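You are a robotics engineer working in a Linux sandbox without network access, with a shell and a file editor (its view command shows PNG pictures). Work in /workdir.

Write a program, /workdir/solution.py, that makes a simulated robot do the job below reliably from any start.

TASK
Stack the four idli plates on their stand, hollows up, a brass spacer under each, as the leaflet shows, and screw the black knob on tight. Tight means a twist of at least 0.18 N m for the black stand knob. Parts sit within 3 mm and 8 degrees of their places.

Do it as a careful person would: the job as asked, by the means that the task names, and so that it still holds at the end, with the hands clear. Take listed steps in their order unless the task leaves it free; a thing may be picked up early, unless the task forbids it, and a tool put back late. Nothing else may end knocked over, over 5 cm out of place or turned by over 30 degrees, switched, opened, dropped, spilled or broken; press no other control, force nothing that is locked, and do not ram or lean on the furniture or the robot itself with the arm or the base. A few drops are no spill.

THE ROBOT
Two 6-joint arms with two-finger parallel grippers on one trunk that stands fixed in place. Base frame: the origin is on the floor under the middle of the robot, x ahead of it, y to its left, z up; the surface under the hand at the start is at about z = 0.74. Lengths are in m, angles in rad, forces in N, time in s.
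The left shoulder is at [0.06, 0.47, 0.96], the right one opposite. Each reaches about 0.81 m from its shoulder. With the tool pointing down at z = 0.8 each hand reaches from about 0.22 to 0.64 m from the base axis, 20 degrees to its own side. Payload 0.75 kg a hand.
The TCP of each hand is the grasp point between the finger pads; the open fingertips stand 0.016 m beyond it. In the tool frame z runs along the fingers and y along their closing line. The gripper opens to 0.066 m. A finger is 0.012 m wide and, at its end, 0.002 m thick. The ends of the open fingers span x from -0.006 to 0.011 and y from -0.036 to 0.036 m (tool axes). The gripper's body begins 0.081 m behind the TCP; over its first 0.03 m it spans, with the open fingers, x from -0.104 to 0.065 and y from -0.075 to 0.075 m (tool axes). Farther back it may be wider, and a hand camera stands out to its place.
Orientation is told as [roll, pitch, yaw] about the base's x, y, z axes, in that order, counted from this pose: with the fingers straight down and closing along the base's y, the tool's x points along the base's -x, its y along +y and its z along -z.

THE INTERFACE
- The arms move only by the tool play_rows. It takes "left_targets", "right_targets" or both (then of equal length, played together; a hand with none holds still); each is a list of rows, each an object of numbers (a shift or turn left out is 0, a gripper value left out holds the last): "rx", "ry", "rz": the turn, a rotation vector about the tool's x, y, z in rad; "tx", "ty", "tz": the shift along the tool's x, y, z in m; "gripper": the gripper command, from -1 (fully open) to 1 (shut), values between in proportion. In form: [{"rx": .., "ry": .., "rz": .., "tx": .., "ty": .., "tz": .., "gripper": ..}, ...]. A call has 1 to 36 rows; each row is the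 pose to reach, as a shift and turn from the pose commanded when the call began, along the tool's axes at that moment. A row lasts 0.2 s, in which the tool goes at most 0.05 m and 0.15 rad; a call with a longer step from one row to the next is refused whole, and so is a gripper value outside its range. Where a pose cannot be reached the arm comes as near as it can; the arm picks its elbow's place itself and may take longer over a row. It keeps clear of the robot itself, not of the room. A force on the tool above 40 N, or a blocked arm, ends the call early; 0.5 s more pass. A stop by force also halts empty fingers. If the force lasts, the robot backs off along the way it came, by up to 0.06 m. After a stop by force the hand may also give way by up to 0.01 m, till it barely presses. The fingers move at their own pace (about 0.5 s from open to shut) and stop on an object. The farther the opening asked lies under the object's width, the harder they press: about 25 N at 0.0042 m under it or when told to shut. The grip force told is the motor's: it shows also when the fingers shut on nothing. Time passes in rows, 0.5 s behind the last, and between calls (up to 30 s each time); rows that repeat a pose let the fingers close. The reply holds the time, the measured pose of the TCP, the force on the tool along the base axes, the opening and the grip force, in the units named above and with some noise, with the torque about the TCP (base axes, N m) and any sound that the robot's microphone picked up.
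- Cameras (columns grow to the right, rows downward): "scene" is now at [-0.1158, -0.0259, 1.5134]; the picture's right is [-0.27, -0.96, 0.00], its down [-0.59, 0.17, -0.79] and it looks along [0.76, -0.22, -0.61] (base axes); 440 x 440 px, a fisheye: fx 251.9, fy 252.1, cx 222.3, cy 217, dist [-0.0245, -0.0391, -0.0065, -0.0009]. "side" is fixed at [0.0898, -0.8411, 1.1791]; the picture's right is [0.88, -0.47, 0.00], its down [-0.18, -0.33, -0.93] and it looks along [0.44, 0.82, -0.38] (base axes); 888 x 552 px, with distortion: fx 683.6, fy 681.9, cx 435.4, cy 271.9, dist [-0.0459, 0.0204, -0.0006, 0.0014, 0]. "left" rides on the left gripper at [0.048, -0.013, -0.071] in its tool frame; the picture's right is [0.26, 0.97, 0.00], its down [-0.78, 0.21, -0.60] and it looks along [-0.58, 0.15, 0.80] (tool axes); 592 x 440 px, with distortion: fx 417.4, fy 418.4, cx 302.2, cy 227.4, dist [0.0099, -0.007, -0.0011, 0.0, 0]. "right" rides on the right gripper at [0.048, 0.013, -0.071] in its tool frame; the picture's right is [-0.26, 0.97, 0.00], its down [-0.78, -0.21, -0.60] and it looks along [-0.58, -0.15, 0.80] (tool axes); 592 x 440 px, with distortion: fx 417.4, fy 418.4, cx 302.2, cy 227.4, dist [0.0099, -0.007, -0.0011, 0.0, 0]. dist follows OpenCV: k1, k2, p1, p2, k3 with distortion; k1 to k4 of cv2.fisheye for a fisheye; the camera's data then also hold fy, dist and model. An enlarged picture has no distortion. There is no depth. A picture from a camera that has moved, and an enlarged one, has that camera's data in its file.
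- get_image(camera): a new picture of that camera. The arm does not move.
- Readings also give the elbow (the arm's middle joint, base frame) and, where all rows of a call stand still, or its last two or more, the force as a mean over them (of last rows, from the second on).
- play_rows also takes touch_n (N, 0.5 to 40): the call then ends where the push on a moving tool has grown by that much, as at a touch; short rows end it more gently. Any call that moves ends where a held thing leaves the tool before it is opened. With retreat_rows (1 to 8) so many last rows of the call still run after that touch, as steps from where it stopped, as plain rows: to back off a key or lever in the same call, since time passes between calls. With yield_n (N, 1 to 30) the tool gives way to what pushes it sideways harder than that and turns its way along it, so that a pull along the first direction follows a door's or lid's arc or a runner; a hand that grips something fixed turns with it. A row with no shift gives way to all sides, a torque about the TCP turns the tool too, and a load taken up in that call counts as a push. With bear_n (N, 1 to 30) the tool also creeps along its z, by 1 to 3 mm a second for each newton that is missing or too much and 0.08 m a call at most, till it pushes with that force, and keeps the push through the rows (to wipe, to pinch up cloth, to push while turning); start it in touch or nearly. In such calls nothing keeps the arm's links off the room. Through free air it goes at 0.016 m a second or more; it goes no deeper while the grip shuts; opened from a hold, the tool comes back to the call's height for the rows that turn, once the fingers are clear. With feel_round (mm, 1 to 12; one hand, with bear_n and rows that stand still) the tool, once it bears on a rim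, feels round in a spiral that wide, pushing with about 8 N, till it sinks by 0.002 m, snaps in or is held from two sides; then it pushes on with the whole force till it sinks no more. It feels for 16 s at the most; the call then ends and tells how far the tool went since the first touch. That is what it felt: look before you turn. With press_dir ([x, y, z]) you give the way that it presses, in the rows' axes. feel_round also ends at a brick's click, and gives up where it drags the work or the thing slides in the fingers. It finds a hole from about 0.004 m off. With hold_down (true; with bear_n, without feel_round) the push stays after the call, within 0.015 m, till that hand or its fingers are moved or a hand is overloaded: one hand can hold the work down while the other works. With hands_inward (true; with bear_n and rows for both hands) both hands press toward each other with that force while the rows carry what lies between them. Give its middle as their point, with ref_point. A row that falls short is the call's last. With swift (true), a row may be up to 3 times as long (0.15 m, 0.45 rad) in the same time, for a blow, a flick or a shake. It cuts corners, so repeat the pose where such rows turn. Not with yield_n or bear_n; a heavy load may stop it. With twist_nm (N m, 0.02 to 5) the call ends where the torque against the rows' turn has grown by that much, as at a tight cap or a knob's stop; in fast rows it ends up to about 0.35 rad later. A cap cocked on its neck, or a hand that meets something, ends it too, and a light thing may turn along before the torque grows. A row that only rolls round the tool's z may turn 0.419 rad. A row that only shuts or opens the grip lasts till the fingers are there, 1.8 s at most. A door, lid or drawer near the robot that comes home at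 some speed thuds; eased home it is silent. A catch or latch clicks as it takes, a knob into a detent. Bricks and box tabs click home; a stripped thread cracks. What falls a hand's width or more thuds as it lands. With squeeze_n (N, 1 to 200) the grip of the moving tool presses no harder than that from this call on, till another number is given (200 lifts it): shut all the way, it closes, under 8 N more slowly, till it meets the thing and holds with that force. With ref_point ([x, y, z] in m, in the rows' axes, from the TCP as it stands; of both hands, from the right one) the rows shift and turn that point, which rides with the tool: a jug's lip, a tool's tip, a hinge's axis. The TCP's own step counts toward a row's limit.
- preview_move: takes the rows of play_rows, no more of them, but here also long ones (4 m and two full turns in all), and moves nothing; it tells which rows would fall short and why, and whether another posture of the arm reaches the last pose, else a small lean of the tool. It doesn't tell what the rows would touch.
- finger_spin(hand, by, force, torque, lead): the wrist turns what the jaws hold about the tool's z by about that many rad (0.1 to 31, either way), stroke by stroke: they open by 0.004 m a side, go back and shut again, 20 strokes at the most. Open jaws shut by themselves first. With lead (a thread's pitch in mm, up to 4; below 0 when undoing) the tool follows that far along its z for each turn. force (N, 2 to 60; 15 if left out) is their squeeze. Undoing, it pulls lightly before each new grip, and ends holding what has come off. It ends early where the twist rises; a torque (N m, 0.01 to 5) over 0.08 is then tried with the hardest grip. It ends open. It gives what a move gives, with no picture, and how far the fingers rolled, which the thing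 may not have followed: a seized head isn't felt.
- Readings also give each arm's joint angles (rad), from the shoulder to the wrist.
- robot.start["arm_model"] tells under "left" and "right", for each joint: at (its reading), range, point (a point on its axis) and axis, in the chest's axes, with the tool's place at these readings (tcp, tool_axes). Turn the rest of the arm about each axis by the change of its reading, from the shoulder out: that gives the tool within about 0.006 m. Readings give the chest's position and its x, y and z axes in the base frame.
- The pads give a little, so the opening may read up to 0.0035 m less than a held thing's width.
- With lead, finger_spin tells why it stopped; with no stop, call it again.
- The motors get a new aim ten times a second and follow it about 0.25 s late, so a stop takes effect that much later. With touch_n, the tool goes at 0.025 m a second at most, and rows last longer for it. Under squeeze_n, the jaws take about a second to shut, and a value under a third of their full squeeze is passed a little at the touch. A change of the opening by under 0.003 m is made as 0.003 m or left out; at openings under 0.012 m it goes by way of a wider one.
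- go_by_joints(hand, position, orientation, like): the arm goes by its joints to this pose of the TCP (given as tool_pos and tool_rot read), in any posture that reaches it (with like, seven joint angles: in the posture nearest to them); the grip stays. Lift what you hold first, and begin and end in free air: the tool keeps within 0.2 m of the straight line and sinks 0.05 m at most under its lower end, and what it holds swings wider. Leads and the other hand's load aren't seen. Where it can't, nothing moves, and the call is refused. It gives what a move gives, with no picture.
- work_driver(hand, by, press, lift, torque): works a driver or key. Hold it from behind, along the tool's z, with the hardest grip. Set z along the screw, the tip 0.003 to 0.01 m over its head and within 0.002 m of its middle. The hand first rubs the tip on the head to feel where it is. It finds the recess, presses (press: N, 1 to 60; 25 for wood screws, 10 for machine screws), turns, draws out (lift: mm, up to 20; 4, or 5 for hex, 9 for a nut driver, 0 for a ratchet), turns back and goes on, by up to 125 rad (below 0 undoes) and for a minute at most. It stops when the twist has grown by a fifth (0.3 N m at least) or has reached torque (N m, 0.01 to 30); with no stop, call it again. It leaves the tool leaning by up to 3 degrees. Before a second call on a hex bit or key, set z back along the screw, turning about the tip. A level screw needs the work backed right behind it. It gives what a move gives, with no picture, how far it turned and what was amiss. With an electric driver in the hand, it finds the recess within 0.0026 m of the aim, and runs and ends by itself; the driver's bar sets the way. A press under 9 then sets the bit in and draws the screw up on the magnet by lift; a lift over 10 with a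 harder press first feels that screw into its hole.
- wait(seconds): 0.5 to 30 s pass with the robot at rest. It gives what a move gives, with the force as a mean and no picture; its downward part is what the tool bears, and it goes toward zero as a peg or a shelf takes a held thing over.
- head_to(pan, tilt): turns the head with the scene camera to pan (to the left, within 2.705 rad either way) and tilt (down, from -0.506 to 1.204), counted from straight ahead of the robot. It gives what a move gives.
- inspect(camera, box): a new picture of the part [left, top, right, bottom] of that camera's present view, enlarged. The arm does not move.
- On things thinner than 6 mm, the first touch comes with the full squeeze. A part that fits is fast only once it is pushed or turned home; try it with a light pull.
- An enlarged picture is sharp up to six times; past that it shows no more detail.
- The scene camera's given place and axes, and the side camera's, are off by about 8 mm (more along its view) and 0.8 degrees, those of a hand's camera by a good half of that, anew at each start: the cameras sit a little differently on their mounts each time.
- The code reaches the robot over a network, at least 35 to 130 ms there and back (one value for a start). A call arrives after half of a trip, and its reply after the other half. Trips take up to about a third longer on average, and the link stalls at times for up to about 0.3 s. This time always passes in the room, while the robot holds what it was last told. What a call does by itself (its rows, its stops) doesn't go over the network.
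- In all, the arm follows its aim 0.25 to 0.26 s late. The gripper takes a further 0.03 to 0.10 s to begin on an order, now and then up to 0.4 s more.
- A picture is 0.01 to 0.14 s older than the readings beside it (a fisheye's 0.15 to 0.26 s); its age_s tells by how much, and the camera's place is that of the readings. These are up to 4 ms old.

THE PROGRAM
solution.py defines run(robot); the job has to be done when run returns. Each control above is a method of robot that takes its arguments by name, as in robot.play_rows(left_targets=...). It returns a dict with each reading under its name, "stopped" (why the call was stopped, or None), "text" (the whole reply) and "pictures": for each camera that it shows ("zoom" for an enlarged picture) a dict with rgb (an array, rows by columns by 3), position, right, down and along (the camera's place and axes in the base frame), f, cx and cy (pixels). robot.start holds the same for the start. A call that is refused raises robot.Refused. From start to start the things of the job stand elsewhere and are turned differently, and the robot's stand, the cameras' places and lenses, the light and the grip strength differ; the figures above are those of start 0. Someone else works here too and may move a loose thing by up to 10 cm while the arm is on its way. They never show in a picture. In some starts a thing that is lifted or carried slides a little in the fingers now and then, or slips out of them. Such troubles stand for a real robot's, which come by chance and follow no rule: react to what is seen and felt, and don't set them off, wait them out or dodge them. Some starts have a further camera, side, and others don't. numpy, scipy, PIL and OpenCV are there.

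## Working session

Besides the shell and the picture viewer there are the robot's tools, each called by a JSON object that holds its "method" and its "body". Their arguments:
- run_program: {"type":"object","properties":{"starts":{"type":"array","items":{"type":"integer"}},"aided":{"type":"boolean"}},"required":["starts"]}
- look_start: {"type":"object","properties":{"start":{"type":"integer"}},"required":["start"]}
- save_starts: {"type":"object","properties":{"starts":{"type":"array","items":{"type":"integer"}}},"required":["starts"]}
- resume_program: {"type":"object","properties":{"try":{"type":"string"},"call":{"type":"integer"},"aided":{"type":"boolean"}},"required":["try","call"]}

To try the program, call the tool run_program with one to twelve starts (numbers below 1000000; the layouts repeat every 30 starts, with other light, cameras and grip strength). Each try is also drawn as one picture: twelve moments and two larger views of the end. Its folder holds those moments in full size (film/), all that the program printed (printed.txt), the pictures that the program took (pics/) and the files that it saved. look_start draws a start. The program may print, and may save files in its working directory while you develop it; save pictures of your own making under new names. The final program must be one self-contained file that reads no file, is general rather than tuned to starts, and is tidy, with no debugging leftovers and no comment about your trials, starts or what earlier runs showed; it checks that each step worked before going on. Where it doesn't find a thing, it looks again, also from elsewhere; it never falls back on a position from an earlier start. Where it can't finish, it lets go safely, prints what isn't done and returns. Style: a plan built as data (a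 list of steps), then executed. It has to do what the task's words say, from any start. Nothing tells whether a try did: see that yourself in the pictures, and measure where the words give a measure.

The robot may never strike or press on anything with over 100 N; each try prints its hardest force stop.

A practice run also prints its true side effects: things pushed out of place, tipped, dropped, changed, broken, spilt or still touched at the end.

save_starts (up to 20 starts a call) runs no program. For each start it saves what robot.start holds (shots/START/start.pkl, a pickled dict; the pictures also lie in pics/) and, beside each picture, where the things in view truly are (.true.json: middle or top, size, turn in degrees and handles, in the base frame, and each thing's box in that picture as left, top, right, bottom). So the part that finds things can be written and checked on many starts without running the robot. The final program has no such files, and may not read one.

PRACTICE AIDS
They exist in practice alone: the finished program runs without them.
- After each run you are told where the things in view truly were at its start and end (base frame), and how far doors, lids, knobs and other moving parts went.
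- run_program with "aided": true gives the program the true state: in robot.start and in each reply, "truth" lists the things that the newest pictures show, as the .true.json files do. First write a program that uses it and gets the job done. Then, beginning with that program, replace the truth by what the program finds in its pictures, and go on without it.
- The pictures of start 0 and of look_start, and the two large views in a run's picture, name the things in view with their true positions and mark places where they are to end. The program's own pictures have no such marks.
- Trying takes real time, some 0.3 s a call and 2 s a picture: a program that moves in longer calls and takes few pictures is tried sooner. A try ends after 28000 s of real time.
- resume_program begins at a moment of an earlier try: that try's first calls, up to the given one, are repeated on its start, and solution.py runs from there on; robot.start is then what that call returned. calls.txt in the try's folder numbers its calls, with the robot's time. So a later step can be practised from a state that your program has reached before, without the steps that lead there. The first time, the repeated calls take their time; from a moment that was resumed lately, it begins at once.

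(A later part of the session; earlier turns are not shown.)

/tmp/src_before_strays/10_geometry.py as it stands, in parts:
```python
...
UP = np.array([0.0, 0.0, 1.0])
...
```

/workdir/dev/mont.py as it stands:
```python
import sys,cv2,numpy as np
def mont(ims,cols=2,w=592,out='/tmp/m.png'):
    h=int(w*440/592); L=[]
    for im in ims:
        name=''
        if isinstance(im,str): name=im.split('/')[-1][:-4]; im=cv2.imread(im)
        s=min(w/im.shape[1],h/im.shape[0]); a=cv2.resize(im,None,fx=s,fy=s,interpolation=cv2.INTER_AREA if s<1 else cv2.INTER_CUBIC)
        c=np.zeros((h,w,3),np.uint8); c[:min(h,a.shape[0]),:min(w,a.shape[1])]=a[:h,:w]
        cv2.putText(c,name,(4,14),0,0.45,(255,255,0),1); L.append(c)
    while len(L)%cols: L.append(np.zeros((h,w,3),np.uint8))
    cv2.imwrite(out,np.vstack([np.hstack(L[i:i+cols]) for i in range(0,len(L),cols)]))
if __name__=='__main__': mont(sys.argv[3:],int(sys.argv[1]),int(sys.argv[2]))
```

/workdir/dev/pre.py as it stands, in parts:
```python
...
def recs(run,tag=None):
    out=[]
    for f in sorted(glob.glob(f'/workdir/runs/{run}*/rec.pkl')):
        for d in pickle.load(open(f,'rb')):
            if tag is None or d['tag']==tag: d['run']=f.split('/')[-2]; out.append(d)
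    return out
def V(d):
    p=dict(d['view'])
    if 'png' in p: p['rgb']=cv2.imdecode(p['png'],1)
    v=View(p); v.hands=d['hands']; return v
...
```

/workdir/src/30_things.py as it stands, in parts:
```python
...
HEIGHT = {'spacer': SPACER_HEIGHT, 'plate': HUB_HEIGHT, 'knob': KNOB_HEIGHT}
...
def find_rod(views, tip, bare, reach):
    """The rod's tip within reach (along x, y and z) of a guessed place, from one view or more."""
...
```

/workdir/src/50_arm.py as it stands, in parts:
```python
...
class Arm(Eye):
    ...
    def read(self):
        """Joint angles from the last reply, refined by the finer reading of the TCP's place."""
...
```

View /tmp/m.png

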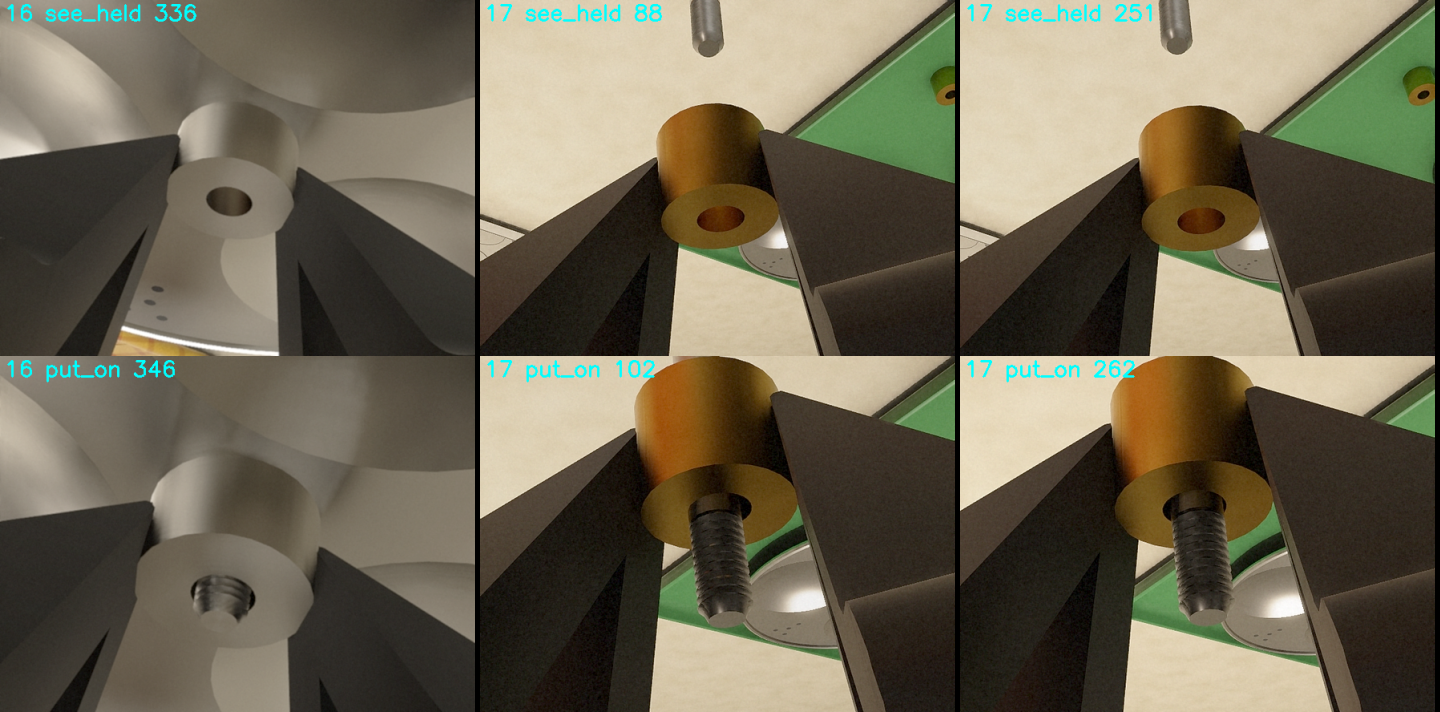

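```bash
cd /workdir && grep -h " through " runs/018*/log.txt runs/022*/log.txt runs/039*/log.txt | awk '{printf "%.2f\n",$3}' | sort -n | head -24 | tr '\n' ' '; echo; for d in runs/018* runs/022* runs/039*; do grep -B1 " through " $d/log.txt | grep lower | sed 's/\[/ /g;s/\]/ /g' | awk '{printf "%s ",$5}'; done; echo
cat > /tmp/v.py <<'EOF'
exec(open('/workdir/dev/pre.py').read())
from multiprocessing import Pool
def one(run):
    out=[]; R=recs(run)
    for k,d in enumerate(R):
        if d['tag']=='put_on':
            prev=[e for e in R[:k] if e['tag']=='see_held' and e['zoom']][-1]; kind=prev['loc']['kind']
            v=V(prev); b,A=prev['loc']['base'],prev['loc']['axes']
            neg=find_rod([v],b+(HEIGHT[kind]+0.013)*UP,0.009,[0.002]*3).quality
            out.append((kind,round(float(neg),2)))
    return out
runs=[os.path.basename(f) for p in ('018','022','039') for f in sorted(glob.glob(f'/workdir/runs/{p}*'))]
with Pool(4) as p: res=sum(p.map(one,runs),[])
for kind in ('spacer','plate'): print(kind,sorted([q for k,q in res if k==kind])[::-1][:40])
EOF
time python3 /tmp/v.py
```

```text
0.00 0.00 0.00 0.71 0.73 0.76 0.79 0.84 0.92 0.96 0.99 0.99 0.99 1.02 1.03 1.03 1.03 1.04 1.04 1.04 1.04 1.05 1.06 1.06 
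1.1 -0.5 2.2 -0.6 1. 0.8 1.3 -1.5 0.5 2.3 1.4 1.8 -0.8 -0.3 4.9 -0.2 0.7 0.6 0.5 0.1 -0.8 -0.4 2.6 1.4 1.1 0.6 1.5 1.6 -1.6 1.8 -1.3 0.8 -0.7 0.5 1.5 -0.3 -0.5 1.6 -0.1 1.5 2.5 1.2 1.5 2.1 -0.2 1.1 -0.8 0.1 1.1 0.2 -0.8 -0.4 0.5 1.7 -1.2 1.9 0.1 1.7 1.8 0.6 0.1 1. -1.5 1.4 0.8 1.1 1.6 -1.1 -1.2 3.7 -1.9 1.7 2. 0.1 1.7 1.2 -1.6 -0.3 -1.6 1. 0. 0.1 0.1 -1.2 -0.1 -3. -0.3 2.5 1. 1.2 0.1 -0.1 0.7 2. -0.9 0.3 0.1 3.4 -0.3 -0.5 -9.7 -2.8 0. -2.1 0.8 0.3 0.2 0.8 1. 0.2 1.9 -0.7 -0.3 -0.9 2.6 0.2 2.2 0.5 0.5 -0.5 0.9 -1.1 -0.4 0.8 1. 2.2 1.3 0.8 0.6 -1.2 
spacer [0.79, 0.77, 0.58, 0.56, 0.55, 0.55, 0.55, 0.54, 0.53, 0.52, 0.51, 0.51, 0.5, 0.49, 0.49, 0.49, 0.48, 0.47, 0.47, 0.46, 0.46, 0.46, 0.45, 0.45, 0.45, 0.45, 0.45, 0.44, 0.44, 0.44, 0.43, 0.43, 0.43, 0.43, 0.43, 0.43, 0.42, 0.42, 0.42, 0.41]
plate [0.79, 0.7, 0.68, 0.67, 0.66, 0.66, 0.66, 0.66, 0.66, 0.65, 0.65, 0.65, 0.64, 0.64, 0.63, 0.63, 0.63, 0.63, 0.62, 0.62, 0.61, 0.61, 0.61, 0.6, 0.6, 0.59, 0.58, 0.58, 0.57, 0.57, 0.57, 0.56, 0.56, 0.56, 0.56, 0.55, 0.55, 0.55, 0.54, 0.54]
real	0m9.203s
user	0m14.298s
sys	0m3.035s
```

```bash
cd /workdir && ls && ls src dev && wc -l src/*.py && cat dev/build.sh dev/full.py dev/last.sh
```

```text
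dev
pics
runs
shots
solution.py
src
start0
dev:
base.py
build.sh
cam.py
dbg.py
e1.py
e2.py
e3.py
e4.py
e5.py
e6.py
e7.py
e8.py
e9.py
full.py
k1.py
k2.py
kin.py
last.sh
mont.py
pre.py
s1.py
s2.py
vis1.py
vis2.py

src:
10_geometry.py
20_camera.py
30_things.py
40_survey.py
50_arm.py
55_head.py
60_job.py
   85 src/10_geometry.py
  222 src/20_camera.py
  289 src/30_things.py
  120 src/40_survey.py
  329 src/50_arm.py
   51 src/55_head.py
  781 src/60_job.py
 1877 total
#!/bin/bash
cd /workdir; cat src/*.py dev/dbg.py "$@" > solution.py; python3 -c "import ast;ast.parse(open('solution.py').read())"
_carry=carry_out
def verdict(j):
    r=j.body.robot.get_image(camera='scene'); CALLS[0]+=1; T=r.get('truth',[]); T=T if isinstance(T,list) else T['things']
    P=sorted([t for t in T if 'plate' in t['name']],key=lambda t:t['centre'][2])
    log('VERDICT',[t['centre'][2] for t in P],'stagger',[round((b['yaw']-a['yaw'])%120-60) for a,b in zip(P,P[1:])],[(t['centre'][2],t['yaw']) for t in T if 'knob' in t['name'] or 'foot' in t['name']],'top',P[-1]['yaw'] if P else None)
def carry_out(job,text,*a):
    log('=====',text,job.body.now['time']); ok=_carry(job,text,*a)
    if text.startswith('set the knob') or text.startswith('take the hands'): verdict(job)
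    if ok and not text.startswith('stagger'): save(job,str([s[0] for s in PLAN].index(text)+1) if text!='let go' else 'x')
    return ok
run=guarded(run)
#!/bin/bash
cd /workdir; n=${1:-$(ls runs | tail -1 | cut -c1-3)}
for d in runs/${n}_*; do echo "## $d $(ls $d | grep state | tail -3 | tr '\n' ' ')"; grep -v "  press\|  lower" $d/log.txt | grep -E "${2:-.}" | sed 's/array//g' | cut -c1-${3:-260}; done
```

```bash
cd /workdir && cat src/60_job.py
```

```text
# ---------------------------------------------------------------- the job

ORDER = ['spacer', 'plate'] * 4 + ['knob']                   # what goes on the rod, from below
WIDTH = {'spacer': 2 * SPACER_RADIUS, 'plate': 2 * HUB_RADIUS, 'knob': 2 * KNOB_RADIUS}
SEATS = TABLE + BOSS_TOP + np.cumsum([0] + [HEIGHT[kind] for kind in ORDER])
TIP = TABLE + ROD_TOP
CRUISE = TIP + 0.07                      # the TCP's height for passing over the rod
BESIDE = 0.22                            # how far from the rod a hand passes the stack at any height
GRIP_HEIGHT = {'spacer': 0.0095, 'plate': HUB_HEIGHT - 0.0013, 'knob': 0.0225}
GRIP_POINT = {'spacer': np.array([0.0033, 0, 0.011]), 'plate': np.array([0.0033, 0, 0.011]),
              'knob': np.array([0.0005, 0, 0.009])}
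SCREW_POINT = np.array([0.0, 0.0, 0.003])
ROD_POINT = np.array([0.003, 0, 0.008])
ROD_ROOM = 0.118                         # how much rod may stand above the grip of a tilted hand
HAND = np.array([[x, y, z] for y in (-0.075, 0, 0.075) for x, z in ((-0.035, -0.081), (0.035, -0.081))]
                + [[-0.104, y, -0.096] for y in (-0.021, 0.021)] + [[0.07, y, -0.07] for y in (-0.03, 0.03)]
                + [[x, y, z] for x in (-0.03, 0.03) for y in (-0.03, 0.03) for z in (-0.14, -0.2)])
TILTS = -38 * DEG, 45 * DEG              # between these the hand's body stays off the table
PROFILE = {'spacer': [(SPACER_RADIUS, 0)], 'plate': [(HUB_RADIUS, 0)], 'knob': KNOB_STEM + KNOB_HEAD}
TUMBLES = {'spacer': (UP, math.pi), 'plate': (-UP, 12 * DEG), 'knob': (UP, math.pi)}      # an axis, and leans from it
FEEL = [0.0009 * toward(k * THIRD) for k in (0, 1, 2, 0.5, 1.5, 2.5)]      # where to try beside the rod's tip as seen
AIM_TWIST, ENOUGH_TWIST = 0.39, 0.28     # as read, with the wrist's own friction; the task asks for 0.18 N m


def need(condition, complaint):
    if not condition:
        raise Trouble(complaint)


def level_of(count):
    """The height of the top plate's underside with so many things on the rod, or the foot's if there is no plate."""
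    return SEATS[2 * (count // 2) - 1] if count >= 2 else TABLE


def upright_tilt(held):
    """The tilt of the hand at which a held thing stands upright."""
    return math.atan2(-held.axis[0], -held.axis[2])


class Job:
    def __init__(self, robot):
        self.body = Body(robot)
        self.arms = list(self.body.arms.values())
        self.head = Head(self.body)
        self.calibrated = False
        self.count = 0                   # how many things are on the rod
        self.unsure = False              # whether one more may have got on
        self.loose = []                  # the things still to be put on, as last seen
        self.doubted = []                # where a thing seemed to stand, but a nearer look did not bear it out
        self.stand = None                # the middle of the foot's underside
        self.viewer = None               # the arm whose view of the stand holds at present
        self.rise = 0.0                  # how much higher than it is that arm sees the rod's tip
        self.yaw = self.due_yaw = 0.0    # how the top plate is turned, and how it should be
        self.table_view = self.foot = None
        self.area = None                 # the corners of the part of the table where the things lay at first
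        self.feel = itertools.cycle(FEEL)

    # Getting about

    def park(self, *arms):
        self.body.play({arm: arm.track(arm.over(arm.chain.shoulder + [0.26, 0, 0.07], hand_frame(0, 0), CRUISE))
                        for arm in arms or self.arms})

    def other(self, arm):
        return self.arms[1 - self.arms.index(arm)]

    def make_way(self, arm):
        if abs(arm.pose()[0][1] - arm.chain.shoulder[1]) > 0.05:
            self.park(arm)

    def route(self, arm, p, R):
        """Waypoints to a pose: low over the table, or over the rod's height if the hand passes near the stand."""
        if self.stand is not None:
            low = arm.over(p, R, TRAY + 0.08)
            poses = [arm.pose(q) for q in arm.track(low)]
            room = BESIDE if arm.held else 0.15
            if all(np.linalg.norm(flat(p - self.stand)) > room and self.clear_of_stand(p, R) for p, R in poses):
                return low
        return arm.over(p, R, CRUISE)

    def travel(self, arm, p, R, **options):
        """Moves an arm to a pose, with the other arm out of the way."""
        self.make_way(self.other(arm))
        arm.go(*self.route(arm, p, R), **options)

    def viewpoint(self, arm, target, aside, elevation, distance):
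        """A pose to look at a target from: flatter than asked where the reach needs it, farther where the stand is in the way."""
        for farther, flatter in itertools.product(np.arange(0, 0.3, 0.05), np.arange(0, 35, 4) * DEG):
            p, R = arm.viewpoint(target, arm.bearing(target) + aside, elevation - flatter, distance + farther)
            q = arm.joints_for(p, R)
            if q is not None and q[2] > 0.6 and self.clear_of_stand(p, R):
                if farther: log('farther', farther)
                return p, R
        raise Trouble(f'the {arm.side} arm cannot get a view of {np.round(target, 2)}')

    def clear_of_stand(self, p, R):
        """Whether the hand, taken as a row of balls, keeps off the rod and the plates on it."""
        return self.stand is None or all(
            math.hypot(max(np.linalg.norm((p - back * R[:, 2] - self.stand)[:2]) - radius, 0), max(p[2] - back * R[2, 2] - top, 0)) > size
            for back, size in ((0, 0.05), (0.05, 0.07), (0.1, 0.11), (0.2, 0.06))
            for radius, top in ((PLATE_RADIUS, SEATS[self.count]), (0, TIP)))

    def least_tilt(self, arm, target, aside, point, tilts=range(30, 71, 5), bend=0.6):
        """Tool axes, tilted as little as the reach allows, with which a point of the tool gets to target."""
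        for tilt in tilts:
            R = hand_frame(arm.bearing(target) + aside, tilt * DEG)
            q = arm.joints_for(target - R @ point, R)
            if q is not None and q[2] > bend:
                return R
        raise Trouble(f'the {arm.side} arm cannot reach the stand')

    def nearest_arm(self, place):
        return min(self.arms, key=lambda arm: np.linalg.norm(arm.chain.shoulder - place))

    @property
    def tip(self):
        return np.r_[self.stand[:2], TIP + self.rise]

    # Finding things

    def find_stand(self, eye, top):
        """The stand in a view of the table, by its foot or its top plate. Returns whether it was found."""
        if self.count < 2:
            found = next(eye.gather(top, 'foot', TABLE), None)
        else:
            level = level_of(self.count)
            found = next((plate for plate in eye.gather(top, 'plate', level) if plate.seen_height > level - 0.012), None)
        if found is not None:
            self.foot, self.stand = found, np.r_[found.base[:2], TABLE]
        return found is not None

    def on_rod(self, kind, eye, point):
        """Whether what an eye sees at a point may be one of the things on the rod."""
        rod = np.array([np.r_[self.stand[:2], z + MIDDLE[kind]] for z in SEATS[:self.count + 1]])
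        return np.linalg.norm(np.cross(rod - eye, unit(point - eye)), axis=1).min() < 0.012

    def find_loose(self, eye, top, kind):
        """The things of a kind in a view of the table that stand upright and are not on the rod."""
        things = (thing for thing in eye.gather(top, kind, TRAY) if not self.on_rod(kind, thing.eye, thing.at(MIDDLE[kind]))
                  and (kind == 'plate' or all(np.linalg.norm(thing.base - place) > 0.005 for place in self.doubted)))
        return list(itertools.islice(things, ORDER[self.count:].count(kind)))

    def other_views(self):
        """Views of the table from the hands, for what the head does not see."""
        for arm in self.arms:
            for x, y in ((0.42, 0.3), (0.42, 0.85), (0.6, 0.5)):
                target = np.array([x, y * arm.chain.shoulder[1], TABLE])
                self.travel(arm, *self.viewpoint(arm, target, 0, 55 * DEG, 0.42), opening=OPEN)
                yield arm, arm.table()

    def survey(self):
        self.viewer = None
        self.park()
        self.head.aim(0.0, 0.9)
        self.table_view = self.head.table()
        if not self.find_stand(self.head, self.table_view):
            need(any(self.find_stand(*view) for view in self.other_views()), 'the stand is nowhere to be seen')
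            self.foot = None
            self.park()
        self.loose = [thing for kind in HEIGHT for thing in self.find_loose(self.head, self.table_view, kind)]
        log('survey', mm(self.stand), [(t.kind, mm(t.base[:2]), round(t.quality, 2)) for t in self.loose])

    def choose(self, kind):
        """The next loose thing of a kind: the right side first, and the nearer one first.
        Missing ones are looked for, and stood up if they have tumbled."""
        for _ in range(4):
            things, stray = [thing for thing in self.loose if thing.kind == kind], None
            if len(things) < ORDER[self.count:].count(kind):
                stray = self.find_stray(self.head, self.table_view, kind)
            for view in () if things or stray else self.other_views():
                things = self.find_loose(*view, kind)
                self.loose += things
                stray = None if things else self.find_stray(*view, kind)
                if things or stray:
                    break
            if stray is None:
                break
            self.stand_up(*stray)
            self.survey()
        need(things, f'no loose {kind} is to be seen')
        return min(things, key=lambda thing: (thing.base[1] > 0, thing.base[0]))

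    def calibrate(self):
        """Each arm looks at two plates from several sides, and so learns how far its readings are off."""
        plates = [thing for thing in self.loose if thing.kind == 'plate']
        need(len(plates) == 4, 'not all plates are to be seen')
        self.area = [extreme([thing.base[:2] for thing in self.loose], 0) for extreme in (np.min, np.max)]
        plates = {arm: sorted(plates, key=lambda t: np.linalg.norm(t.base - arm.chain.shoulder)) for arm in self.arms}
        mounts = {arm: [] for arm in self.arms}
        for arm in self.arms:
            arm.sightings = []
        for k, aside, elevation, distance in ((0, 0, 56, 0.26), (0, 0.7, 48, 0.22), (0, -0.7, 48, 0.22),
                                              (1, 0, 32, 0.24), (1, 0, 55, 0.22)):
            self.body.play({arm: arm.track([self.viewpoint(arm, plates[arm][k].at(PLATE_FACE), aside * arm.chain.sign,
                                                           elevation * DEG, distance)]) for arm in self.arms}, OPEN)
            for arm in self.arms:
                view = arm.look()
                mount, plate = arm.note_fingers(view), find_plate(view, plates[arm][k].base, 0.06)
                if mount is not None:
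                    mounts[arm].append(mount)
                if plate is not None:
                    arm.note_plate(view, plate, k, TRAY)
        pairs = []
        for arm in self.arms:
            need(mounts[arm] and len(arm.sightings) >= 4, f'the {arm.side} camera did not make out its fingers or the plates')
            arm.finger_mount = np.median(mounts[arm], 0)
            arm.mount = arm.finger_mount.copy()
            misfit = arm.learn()
            log('learn', arm.side, misfit, dg(arm.offsets), len(mounts[arm]), len(arm.sightings))
            need(misfit < 20, f'the views of the {arm.side} camera do not agree')
            for q, base, _, k, _ in arm.sightings:
                eye, R = arm.camera(*arm.pose(q))
                pairs.append((arm, Thing('plate', eye + R @ base), plates[arm][k]))
        if self.foot is not None:
            self.body.play({arm: arm.track(arm.over(*self.viewpoint(arm, self.stand + 0.08 * UP, 0, 35 * DEG, 0.33), 0.9))
                            for arm in self.arms})
            feet = [(arm, find_outline(arm.look(), 'foot', self.stand, [0.06, 0.06, 0]), self.foot) for arm in self.arms]
            pairs += [pair for pair in feet if pair[1].quality > 0.5]
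            log('feet', [pair[1].quality for pair in feet])
        misfit = self.head.agree(pairs)
        log('agree', misfit, mm(self.head.mount[:3]), dg(self.head.mount[3:]), [dg(a.offsets[0]) for a in self.arms])
        need(misfit < 15, 'the head and the hands do not see things in the same places')
        self.calibrated = True

    # The stand

    def see_stack(self, arm, count, turned=False):
        """Looks whether the stand carries so many things, each in its seat. Returns the top one as seen,
        or None. With turned, the top plate is new or has just been turned on the rod."""
        low = level_of(count)
        for aside in (0, 0.5, -0.5):
            base = np.r_[self.stand[:2], low]
            self.travel(arm, *self.viewpoint(arm, np.r_[base[:2], (low + TIP) / 2], aside, 40 * DEG, 0.22 + 0.55 * (TIP - low)),
                        opening=OPEN)
            if count < 2:
                top = seen = find_outline(arm.look(ball(base, 0.09)), 'foot', base, [0.025, 0.025, 0])
                log('foot', mm(seen.base - base), seen.quality)
                if seen.quality < 0.5:
                    continue
            else:
                top = seen = find_plate(arm.look(ball(base, 0.1)), base, 0.03)
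                if seen is not None: log('top plate', mm(seen.base - base), dg(seen.axis[:2]), dg(wrap(seen.yaw - self.due_yaw, THIRD)), seen.quality)
                if seen is None or abs(seen.base[2] - low) > 0.007 or seen.axis[2] < math.cos(4 * DEG):
                    continue
            if count % 2:
                kind, base = ORDER[count - 1], seen.base + (SEATS[count - 1] - low) * UP
                play = 0.004 * (kind == 'knob')
                reach = [0.002, 0.002, 0.004 + play] if count > 1 else [0.007, 0.007, 0.004]
                top = find_outline(arm.look(ball(base + MIDDLE[kind] * UP, 0.03)), kind, base + play * UP, reach)
                top.gap = top.base[2] - base[2]
                log('top', kind, mm(top.base - base), top.quality)
                if top.quality < 0.45 or abs(top.gap - play) > 0.005 + play:
                    continue
            if count >= 2:
                self.due_yaw += 0 if turned else wrap(seen.yaw - self.yaw, THIRD)
                self.yaw = seen.yaw
            self.stand, self.viewer = np.r_[seen.base[:2], TABLE], arm
            return top
        return None

    def find_tip(self, arm):
        """Takes the bearing of the rod's tip from two sides."""
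        need(self.viewer is arm or self.see_stack(arm, self.count), 'the stand is not as it was')
        guess, views = np.r_[self.stand[:2], TIP], []
        for aside in (-0.55, 0.55):
            R = self.least_tilt(arm, guess + 0.02 * UP, aside, [-0.012, 0, 0.05])
            arm.go(*arm.over(guess - R @ [-0.012, 0, 0.05], R, TIP + 0.03))
            views.append(arm.look(ball(guess - 0.008 * UP, 0.024)))
< truncated lines 269-496 >
...lf.stand_is_still_there(), 'the stand has been moved')
            self.see_held(arm)
            R = self.placing_axes(arm, arm.held)
            if self.find_bore(arm, self.tip + (next(self.feel) if again else 0), R):
                break
            arm.go((self.tip + 0.025 * UP - R @ arm.held.base, R), step=0.008)
        else:
            raise Trouble(f'the {kind} does not go on the rod')
        if kind == 'knob':
            arm.stay(4, **arm.pressing(4))
            log('knob depth', mm(self.tip - arm.point(arm.held.base)))
            need(arm.point(arm.held.base)[2] > self.tip[2] - 0.013, 'the knob has gone past the rod')
            arm.held = None
            arm.swing(self.tip, -math.pi, **arm.pressing(6))
            arm.stay(4, **arm.pressing(1))
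        else:
            self.lower(arm, self.tip[2] - HEIGHT[kind] - 0.013, R)
            rod = find_rod([arm.look(ball(self.tip - 0.01 * UP, 0.02))], self.tip, 0.009, [0.002] * 3)
            log('through', rod.quality)
            need(rod.quality > 0.77, f'the rod does not come through the {kind}')
            self.lower(arm, self.rise + max(SEATS[self.count] - 0.001, TIP - ROD_ROOM - GRIP_HEIGHT[kind]), R)
        self.let_go(arm, TIP + 0.04)

    def note_stacked(self, arm):
        """Looks whether the next thing sits on the rod, and counts it if so."""
        new_plate = ORDER[self.count] == 'plate'
        if not self.see_stack(arm, self.count + 1, new_plate):
            return False
        if new_plate:
            self.due_yaw = self.due_yaw + THIRD / 2 if self.count > 1 else self.yaw
        self.count, self.unsure = self.count + 1, False
        return True

    def stack(self, kind):
        """Puts the next thing on the rod."""
        if self.unsure and self.note_stacked(self.nearest_arm(self.stand)):
            return
        self.unsure = False
        thing = self.choose(kind)
        arm = self.nearest_arm(thing.base)
        self.find_tip(arm)
        self.pick(arm, thing)
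        self.put_on(arm)
        need(self.note_stacked(arm), f'the {kind} is not in its seat')

    def stagger(self):
        """Turns the top plate on the rod, if need be, so that its hollows lie between those below."""
        for _ in range(3):
            error = wrap(self.yaw - self.due_yaw, THIRD)
            log('stagger', dg(error))
            if abs(error) < 3 * DEG:
                return
            arm = self.nearest_arm(self.stand)
            plate = self.see_stack(arm, self.count)
            need(plate, 'the stand is not as it was')
            plate.axes = turn(UP * plate.yaw)
            R = self.least_tilt(arm, self.tip + 0.02 * UP, error / 2, GRIP_POINT['plate'], (25, 33, 41))
            plate = self.grasp(arm, plate, R)
            arm.swing(plate.base, -error)
            self.let_go(arm, TIP + 0.04)
            need(self.see_stack(arm, self.count, True), 'the plate is not in its seat')
        need(abs(wrap(self.yaw - self.due_yaw, THIRD)) < 5 * DEG, 'the plate is not turned as the leaflet shows')

    # The knob

    def press_home(self, arm, knob):
        """Turns the knob on in small steps, pressing the stand onto the table so that it does not turn along.
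        Returns the twist that was reached."""
        arm.stay(6, **arm.pressing(9))
        twists, height = [0.0] * 3, arm.pose()[0][2]
        while len(twists) < 19 and np.mean(twists[-2:]) < AIM_TWIST and arm.pose()[0][2] > height - 0.003:
            arm.swing(knob.base, -0.08, **arm.pressing(9))
            twists.append(arm.twist())
        log('twists', np.round(twists, 2), mm(arm.pose()[0][2] - height), self.body.now[arm.side + '_gripper_force'])
        arm.stay(5, **arm.pressing(1))
        return max(np.median(twists[n:n + 3]) for n in range(len(twists) - 2))

    def tighten(self):
        """Runs the knob down stroke by stroke, and then turns it tight."""
        if self.count < len(ORDER):
            self.stack('knob')
        arm = self.nearest_arm(self.stand)
        knob = self.see_stack(arm, self.count)
        if knob is None:
            self.count, self.unsure = self.count - 1, True
            raise Trouble('the knob is not on the rod')
        grip = knob.at(GRIP_HEIGHT['knob'])
        R = self.least_tilt(arm, grip + 0.01 * UP, 0, SCREW_POINT, (0, 15, 25, 35), 0.3)
        tilt = math.acos(-R[2, 2])
        self.travel(arm, arm.within_reach(grip + 0.03 * UP - R @ SCREW_POINT, R), R, opening=WIDTH['knob'] + 0.016)
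        knob = self.look_closely(arm, knob)
        arm.go((knob.at(GRIP_HEIGHT['knob']) - R @ SCREW_POINT, R), step=0.008)
        seated, turned = False, 0.0
        while turned < 70:
            arm.swing(knob.base, 2 * math.pi)
            knob = self.look_closely(arm, Thing('knob', knob.base))
            miss = arm.settle(SCREW_POINT, knob.at(GRIP_HEIGHT['knob']), hand_frame(heading_of(arm.pose()[1]), tilt), 0.0007, 0.002, 6)
            log('stroke', turned, mm(knob.base - self.tip), mm(miss))
            self.shut_on(arm, knob)
            if seated:
                twist = self.press_home(arm, knob)
                seated, turned = twist > 0.15, turned + 5
            else:
                angle, stopped = arm.swing(arm.point(SCREW_POINT), -2 * math.pi, twist_nm=0.12)
                twist, turned = 0.0, turned + max(-angle, 1.0)
                seated = stopped is not None or turned > 45
            arm.stay(2, WIDTH['knob'] + 0.016)
            if twist > ENOUGH_TWIST:
                break
        self.let_go(arm, TIP + 0.06)
        need(twist > ENOUGH_TWIST, 'the knob does not get tight')
        knob = self.see_stack(arm, self.count)
        need(knob and knob.gap < 0.0038, 'the knob is not down on the top plate')
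        print(f'The knob is tight: the wrist read {twist:.2f} N m.')

    # Things that have tumbled

    def find_stray(self, eye, top, kind):
        """A tumbled thing of a kind in a view of the table: the arm that has looked it over and the thing, or None."""
        guesses, plates = [], [thing.at(PLATE_FACE) for thing in self.loose if thing.kind == 'plate']
        if self.count > 1:
            plates.insert(0, np.r_[self.stand[:2], level_of(self.count) + PLATE_FACE])
        for place in likely_places(top, kind, TRAY, False):
            sight = place + MIDDLE[kind] * UP - top.pos
            if self.on_rod(kind, top.pos, top.pos + sight) or any(
                    thing.kind == kind and np.linalg.norm(thing.base - place) < 0.012 for thing in self.loose):
                continue
            for floor in plates * (kind != 'plate') + [place]:
                centre = top.pos + sight * (floor[2] + HEIGHT[kind] / 2 - top.pos[2]) / sight[2]
                if np.linalg.norm(flat(centre - floor)) < PLATE_RADIUS:
                    break
            guesses.append(find_tumbled([eye.look(ball(centre, RADIUS[kind] + 0.025))], kind, centre, [0.012, 0.012, 0], *TUMBLES[kind]))
        log('strays', kind, [(mm(g.centre), round(g.quality, 2)) for g in guesses])
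        for guess in sorted(guesses, key=lambda guess: -guess.quality)[:3]:
            if guess.quality > 0.48:
                arm = self.nearest_arm(guess.base)
                thing = self.look_over(arm, guess)
                if thing is not None:
                    return arm, thing
        return None

    def look_over(self, arm, guess):
        """A tumbled thing as a hand sees it from two sides, or None."""
        kind, views = guess.kind, []
        for aside in (-0.55, 0.55):
            self.travel(arm, *self.viewpoint(arm, guess.centre, aside, 50 * DEG, 0.19 + RADIUS[kind]), opening=OPEN)
            views.append(arm.look(ball(guess.centre, RADIUS[kind] + 0.025)))
        if kind == 'plate' and any(find_plate(view, guess.centre, 0.03) for view in views):
            return None
        thing = find_tumbled(views, kind, guess.centre, [0.014] * 3, *TUMBLES[kind])
        log('looked over', mm(thing.centre), dg(lean_of(thing.axis)), dg(azimuth_of(thing.axis)), thing.quality)
        return thing if thing.quality > 0.42 else None

    def grip_across(self, arm, thing, low, high):
        """The tool's axes for a grip across a tumbled thing, such that it comes as near to upright as can be
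        when the hand is tilted between low and high."""
        options = []
        for heading, tilt in itertools.product(azimuth_of(thing.axis) + np.arange(0, 360, 10) * DEG, np.linspace(*TILTS, 13)):
            R = hand_frame(heading, tilt)
            if abs(R[:, 1] @ thing.axis) < 0.15:
                R = turn(np.cross(thing.axis, R[:, 1]) * (R[:, 1] @ thing.axis)) @ R
                p = thing.at(GRIP_HEIGHT[thing.kind]) - R @ GRIP_POINT[thing.kind]
                wanted = upright_tilt(thing.in_hand(p, R))
                end = np.clip(wanted, low, high)
                options.append((10 * abs(wanted - end) + tilt ** 2 + end ** 2 + 0.5 * abs(wrap(heading - arm.bearing(p)))
                                + arm.strain((p, R), (p + 0.05 * UP, R)) + 400 * self.crowding(thing, p, R), R))
        cost, R = min(options, key=lambda option: option[0])
        log('across', cost, dg(math.acos(-R[2, 2])), dg(wrap(heading_of(R) - arm.bearing(thing.base))))
        need(cost < math.inf, f'the tumbled {thing.kind} is out of reach')
        return R

    def free_spot(self, arm, held, near):
        """How a held thing is to be set down on a clear spot, as near to upright as the hand's tilt allows."""
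        points, room = self.table_view.points[::8, ::8].reshape(-1, 3), clear_room(self.table_view)[::8, ::8].ravel()
        cost = (np.linalg.norm(points - near, axis=1) + 20 * np.maximum(RADIUS[held.kind] + 0.03 - room, 0)
                + 5 * np.maximum(BESIDE - np.linalg.norm(points - self.stand, axis=1), 0)
                + 3 * np.linalg.norm(points[:, :2] - np.clip(points[:, :2], *self.area), axis=1))
        tilt = np.clip(upright_tilt(held), *TILTS)
        lean = abs(upright_tilt(held) - tilt)
        height = (TRAY - TABLE) / 2 - min(z * math.cos(lean) - r * math.sin(lean) for r, z in PROFILE[held.kind])
        for n in [n for n in cost.argsort() if room[n] > RADIUS[held.kind]][:400]:
            for aside in (0, 2.4, -2.4):
                R = hand_frame(arm.bearing(points[n]) + aside, tilt)
                p = points[n] + height * UP - R @ held.base
                if arm.strain((p, R), (p + 0.05 * UP, R)) < 1 and self.clear_of_stand(p, R):
                    log('spot', mm(points[n]), room[n], cost[n], aside, dg(tilt), dg(lean))
                    return Thing(held.kind, p + R @ held.base, R @ held.axes)
        raise Trouble(f'there is no room to set the {held.kind} down')

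    def turn_over(self, giver):
        """Passes an upturned plate to the other hand, which takes the other end of the hub. Returns that arm."""
        taker, held = self.other(giver), giver.held.reversed()
        way = unit([0, taker.chain.shoulder[1], 0])
        place = np.array([min(self.stand[0] + 0.17, 0.53), 0, TIP + 0.09])
        R = hand_frame(azimuth_of(way), math.pi / 2)
        R = frame_of(way) @ frame_of(R @ held.axis).T @ R
        S = hand_frame(azimuth_of(-way), 65 * DEG)
        plate = Thing('plate', place, R @ held.axes)
        p = plate.at(GRIP_HEIGHT['plate']) - S @ GRIP_POINT['plate']
        spot = self.free_spot(taker, plate.in_hand(p, S), flat(taker.chain.shoulder) + [0.35, 0, TABLE])
        giver.go(*giver.over(place - R @ held.base, R, place[2]), step=0.025)
        taker.go((p + 0.14 * way, S), (p + 0.06 * way, S), opening=WIDTH['plate'] + 0.014)
        try:
            plate.base = giver.point(held.base)
            seen = find_outline(taker.look(ball(plate.at(HUB_HEIGHT), 0.035)), 'plate', plate.base, [0.014] * 3, plate.axes)
            log('offered', mm(seen.base - plate.base), seen.quality, giver.q.round(2), taker.q.round(2))
            need(seen.quality > 0.45, 'the other hand does not see the hub')
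            plate = self.grasp(taker, seen, S, way)
            giver.held, taker.held, taker.origin = None, plate.in_hand(*taker.pose()), spot
        finally:
            empty, back = (giver, -way) if taker.held else (taker, way)
            empty.stay(2, WIDTH['plate'] + 0.014)
            p, R = empty.pose()
            empty.go((p + 0.1 * back, R), step=0.015)
            self.park(empty)
        return taker

    def stand_up(self, arm, thing):
        """Takes up a tumbled thing and sets it down the right way up, or nearer to it, on a clear spot."""
        if thing.kind == 'plate':
            thing = thing.reversed()
            self.lift(arm, self.grasp(arm, thing, self.grip_across(arm, thing, TILTS[0], -20 * DEG)))
            arm = self.turn_over(arm)
        else:
            R = self.grip_across(arm, thing, *TILTS)
            self.lift(arm, self.grasp(arm, thing, R, unit(UP - R[:, 2])))
            arm.origin = self.free_spot(arm, arm.held, thing.base)
        self.put_back(arm)
        self.let_go(arm, TRAY + 0.09)

    # After trouble

    def withdraw(self):
        """Sets down what the hands hold, and takes them away."""
        for arm in self.arms:
            if arm.held is not None and arm.opening > WIDTH[arm.held.kind] - 0.006:
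                self.put_back(arm)
            if arm.opening < OPEN - 0.005:
                self.let_go(arm, TRAY + 0.09)
            arm.held = None
        self.park()

    def recover(self):
        self.withdraw()
        self.survey()
        if self.calibrated:
            self.bring_stand()


PLAN = ([('find the parts', Job.survey),
         ('calibrate the arms and cameras', Job.calibrate),
         ('find the parts exactly', Job.survey),
         ('bring the stand within reach', Job.bring_stand)]
        + [step for n in (1, 2, 3, 4) for step in ((f'put spacer {n} on the rod', Job.stack, 'spacer'),
                                                   (f'put plate {n} on the rod', Job.stack, 'plate'),
                                                   (f'stagger plate {n}', Job.stagger))]
        + [('set the knob on the rod', Job.stack, 'knob'),
           ('screw the knob tight', Job.tighten),
           ('take the hands clear', Job.park)])
ATTEMPTS = 5


def carry_out(job, text, action, *arguments):
    """Does one step of the plan, starting it afresh after trouble. Returns whether it worked."""
    for attempt in range(ATTEMPTS):
        try:
            if attempt:
                job.recover()
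            action(job, *arguments)
            return True
        except (Trouble, np.linalg.LinAlgError) as trouble:
            print(f'Trouble in the step "{text}": {trouble}')
            log('TROUBLE', text, trouble, traceback.format_exc().count('\n'))
    return False


def run(robot):
    job = Job(robot)
    for number, step in enumerate(PLAN):
        if not carry_out(job, *step):
            carry_out(job, 'let go', Job.withdraw)
            print('Not done: ' + '; '.join(text for text, *_ in PLAN[number:]))
            return
    print('Done.')
```

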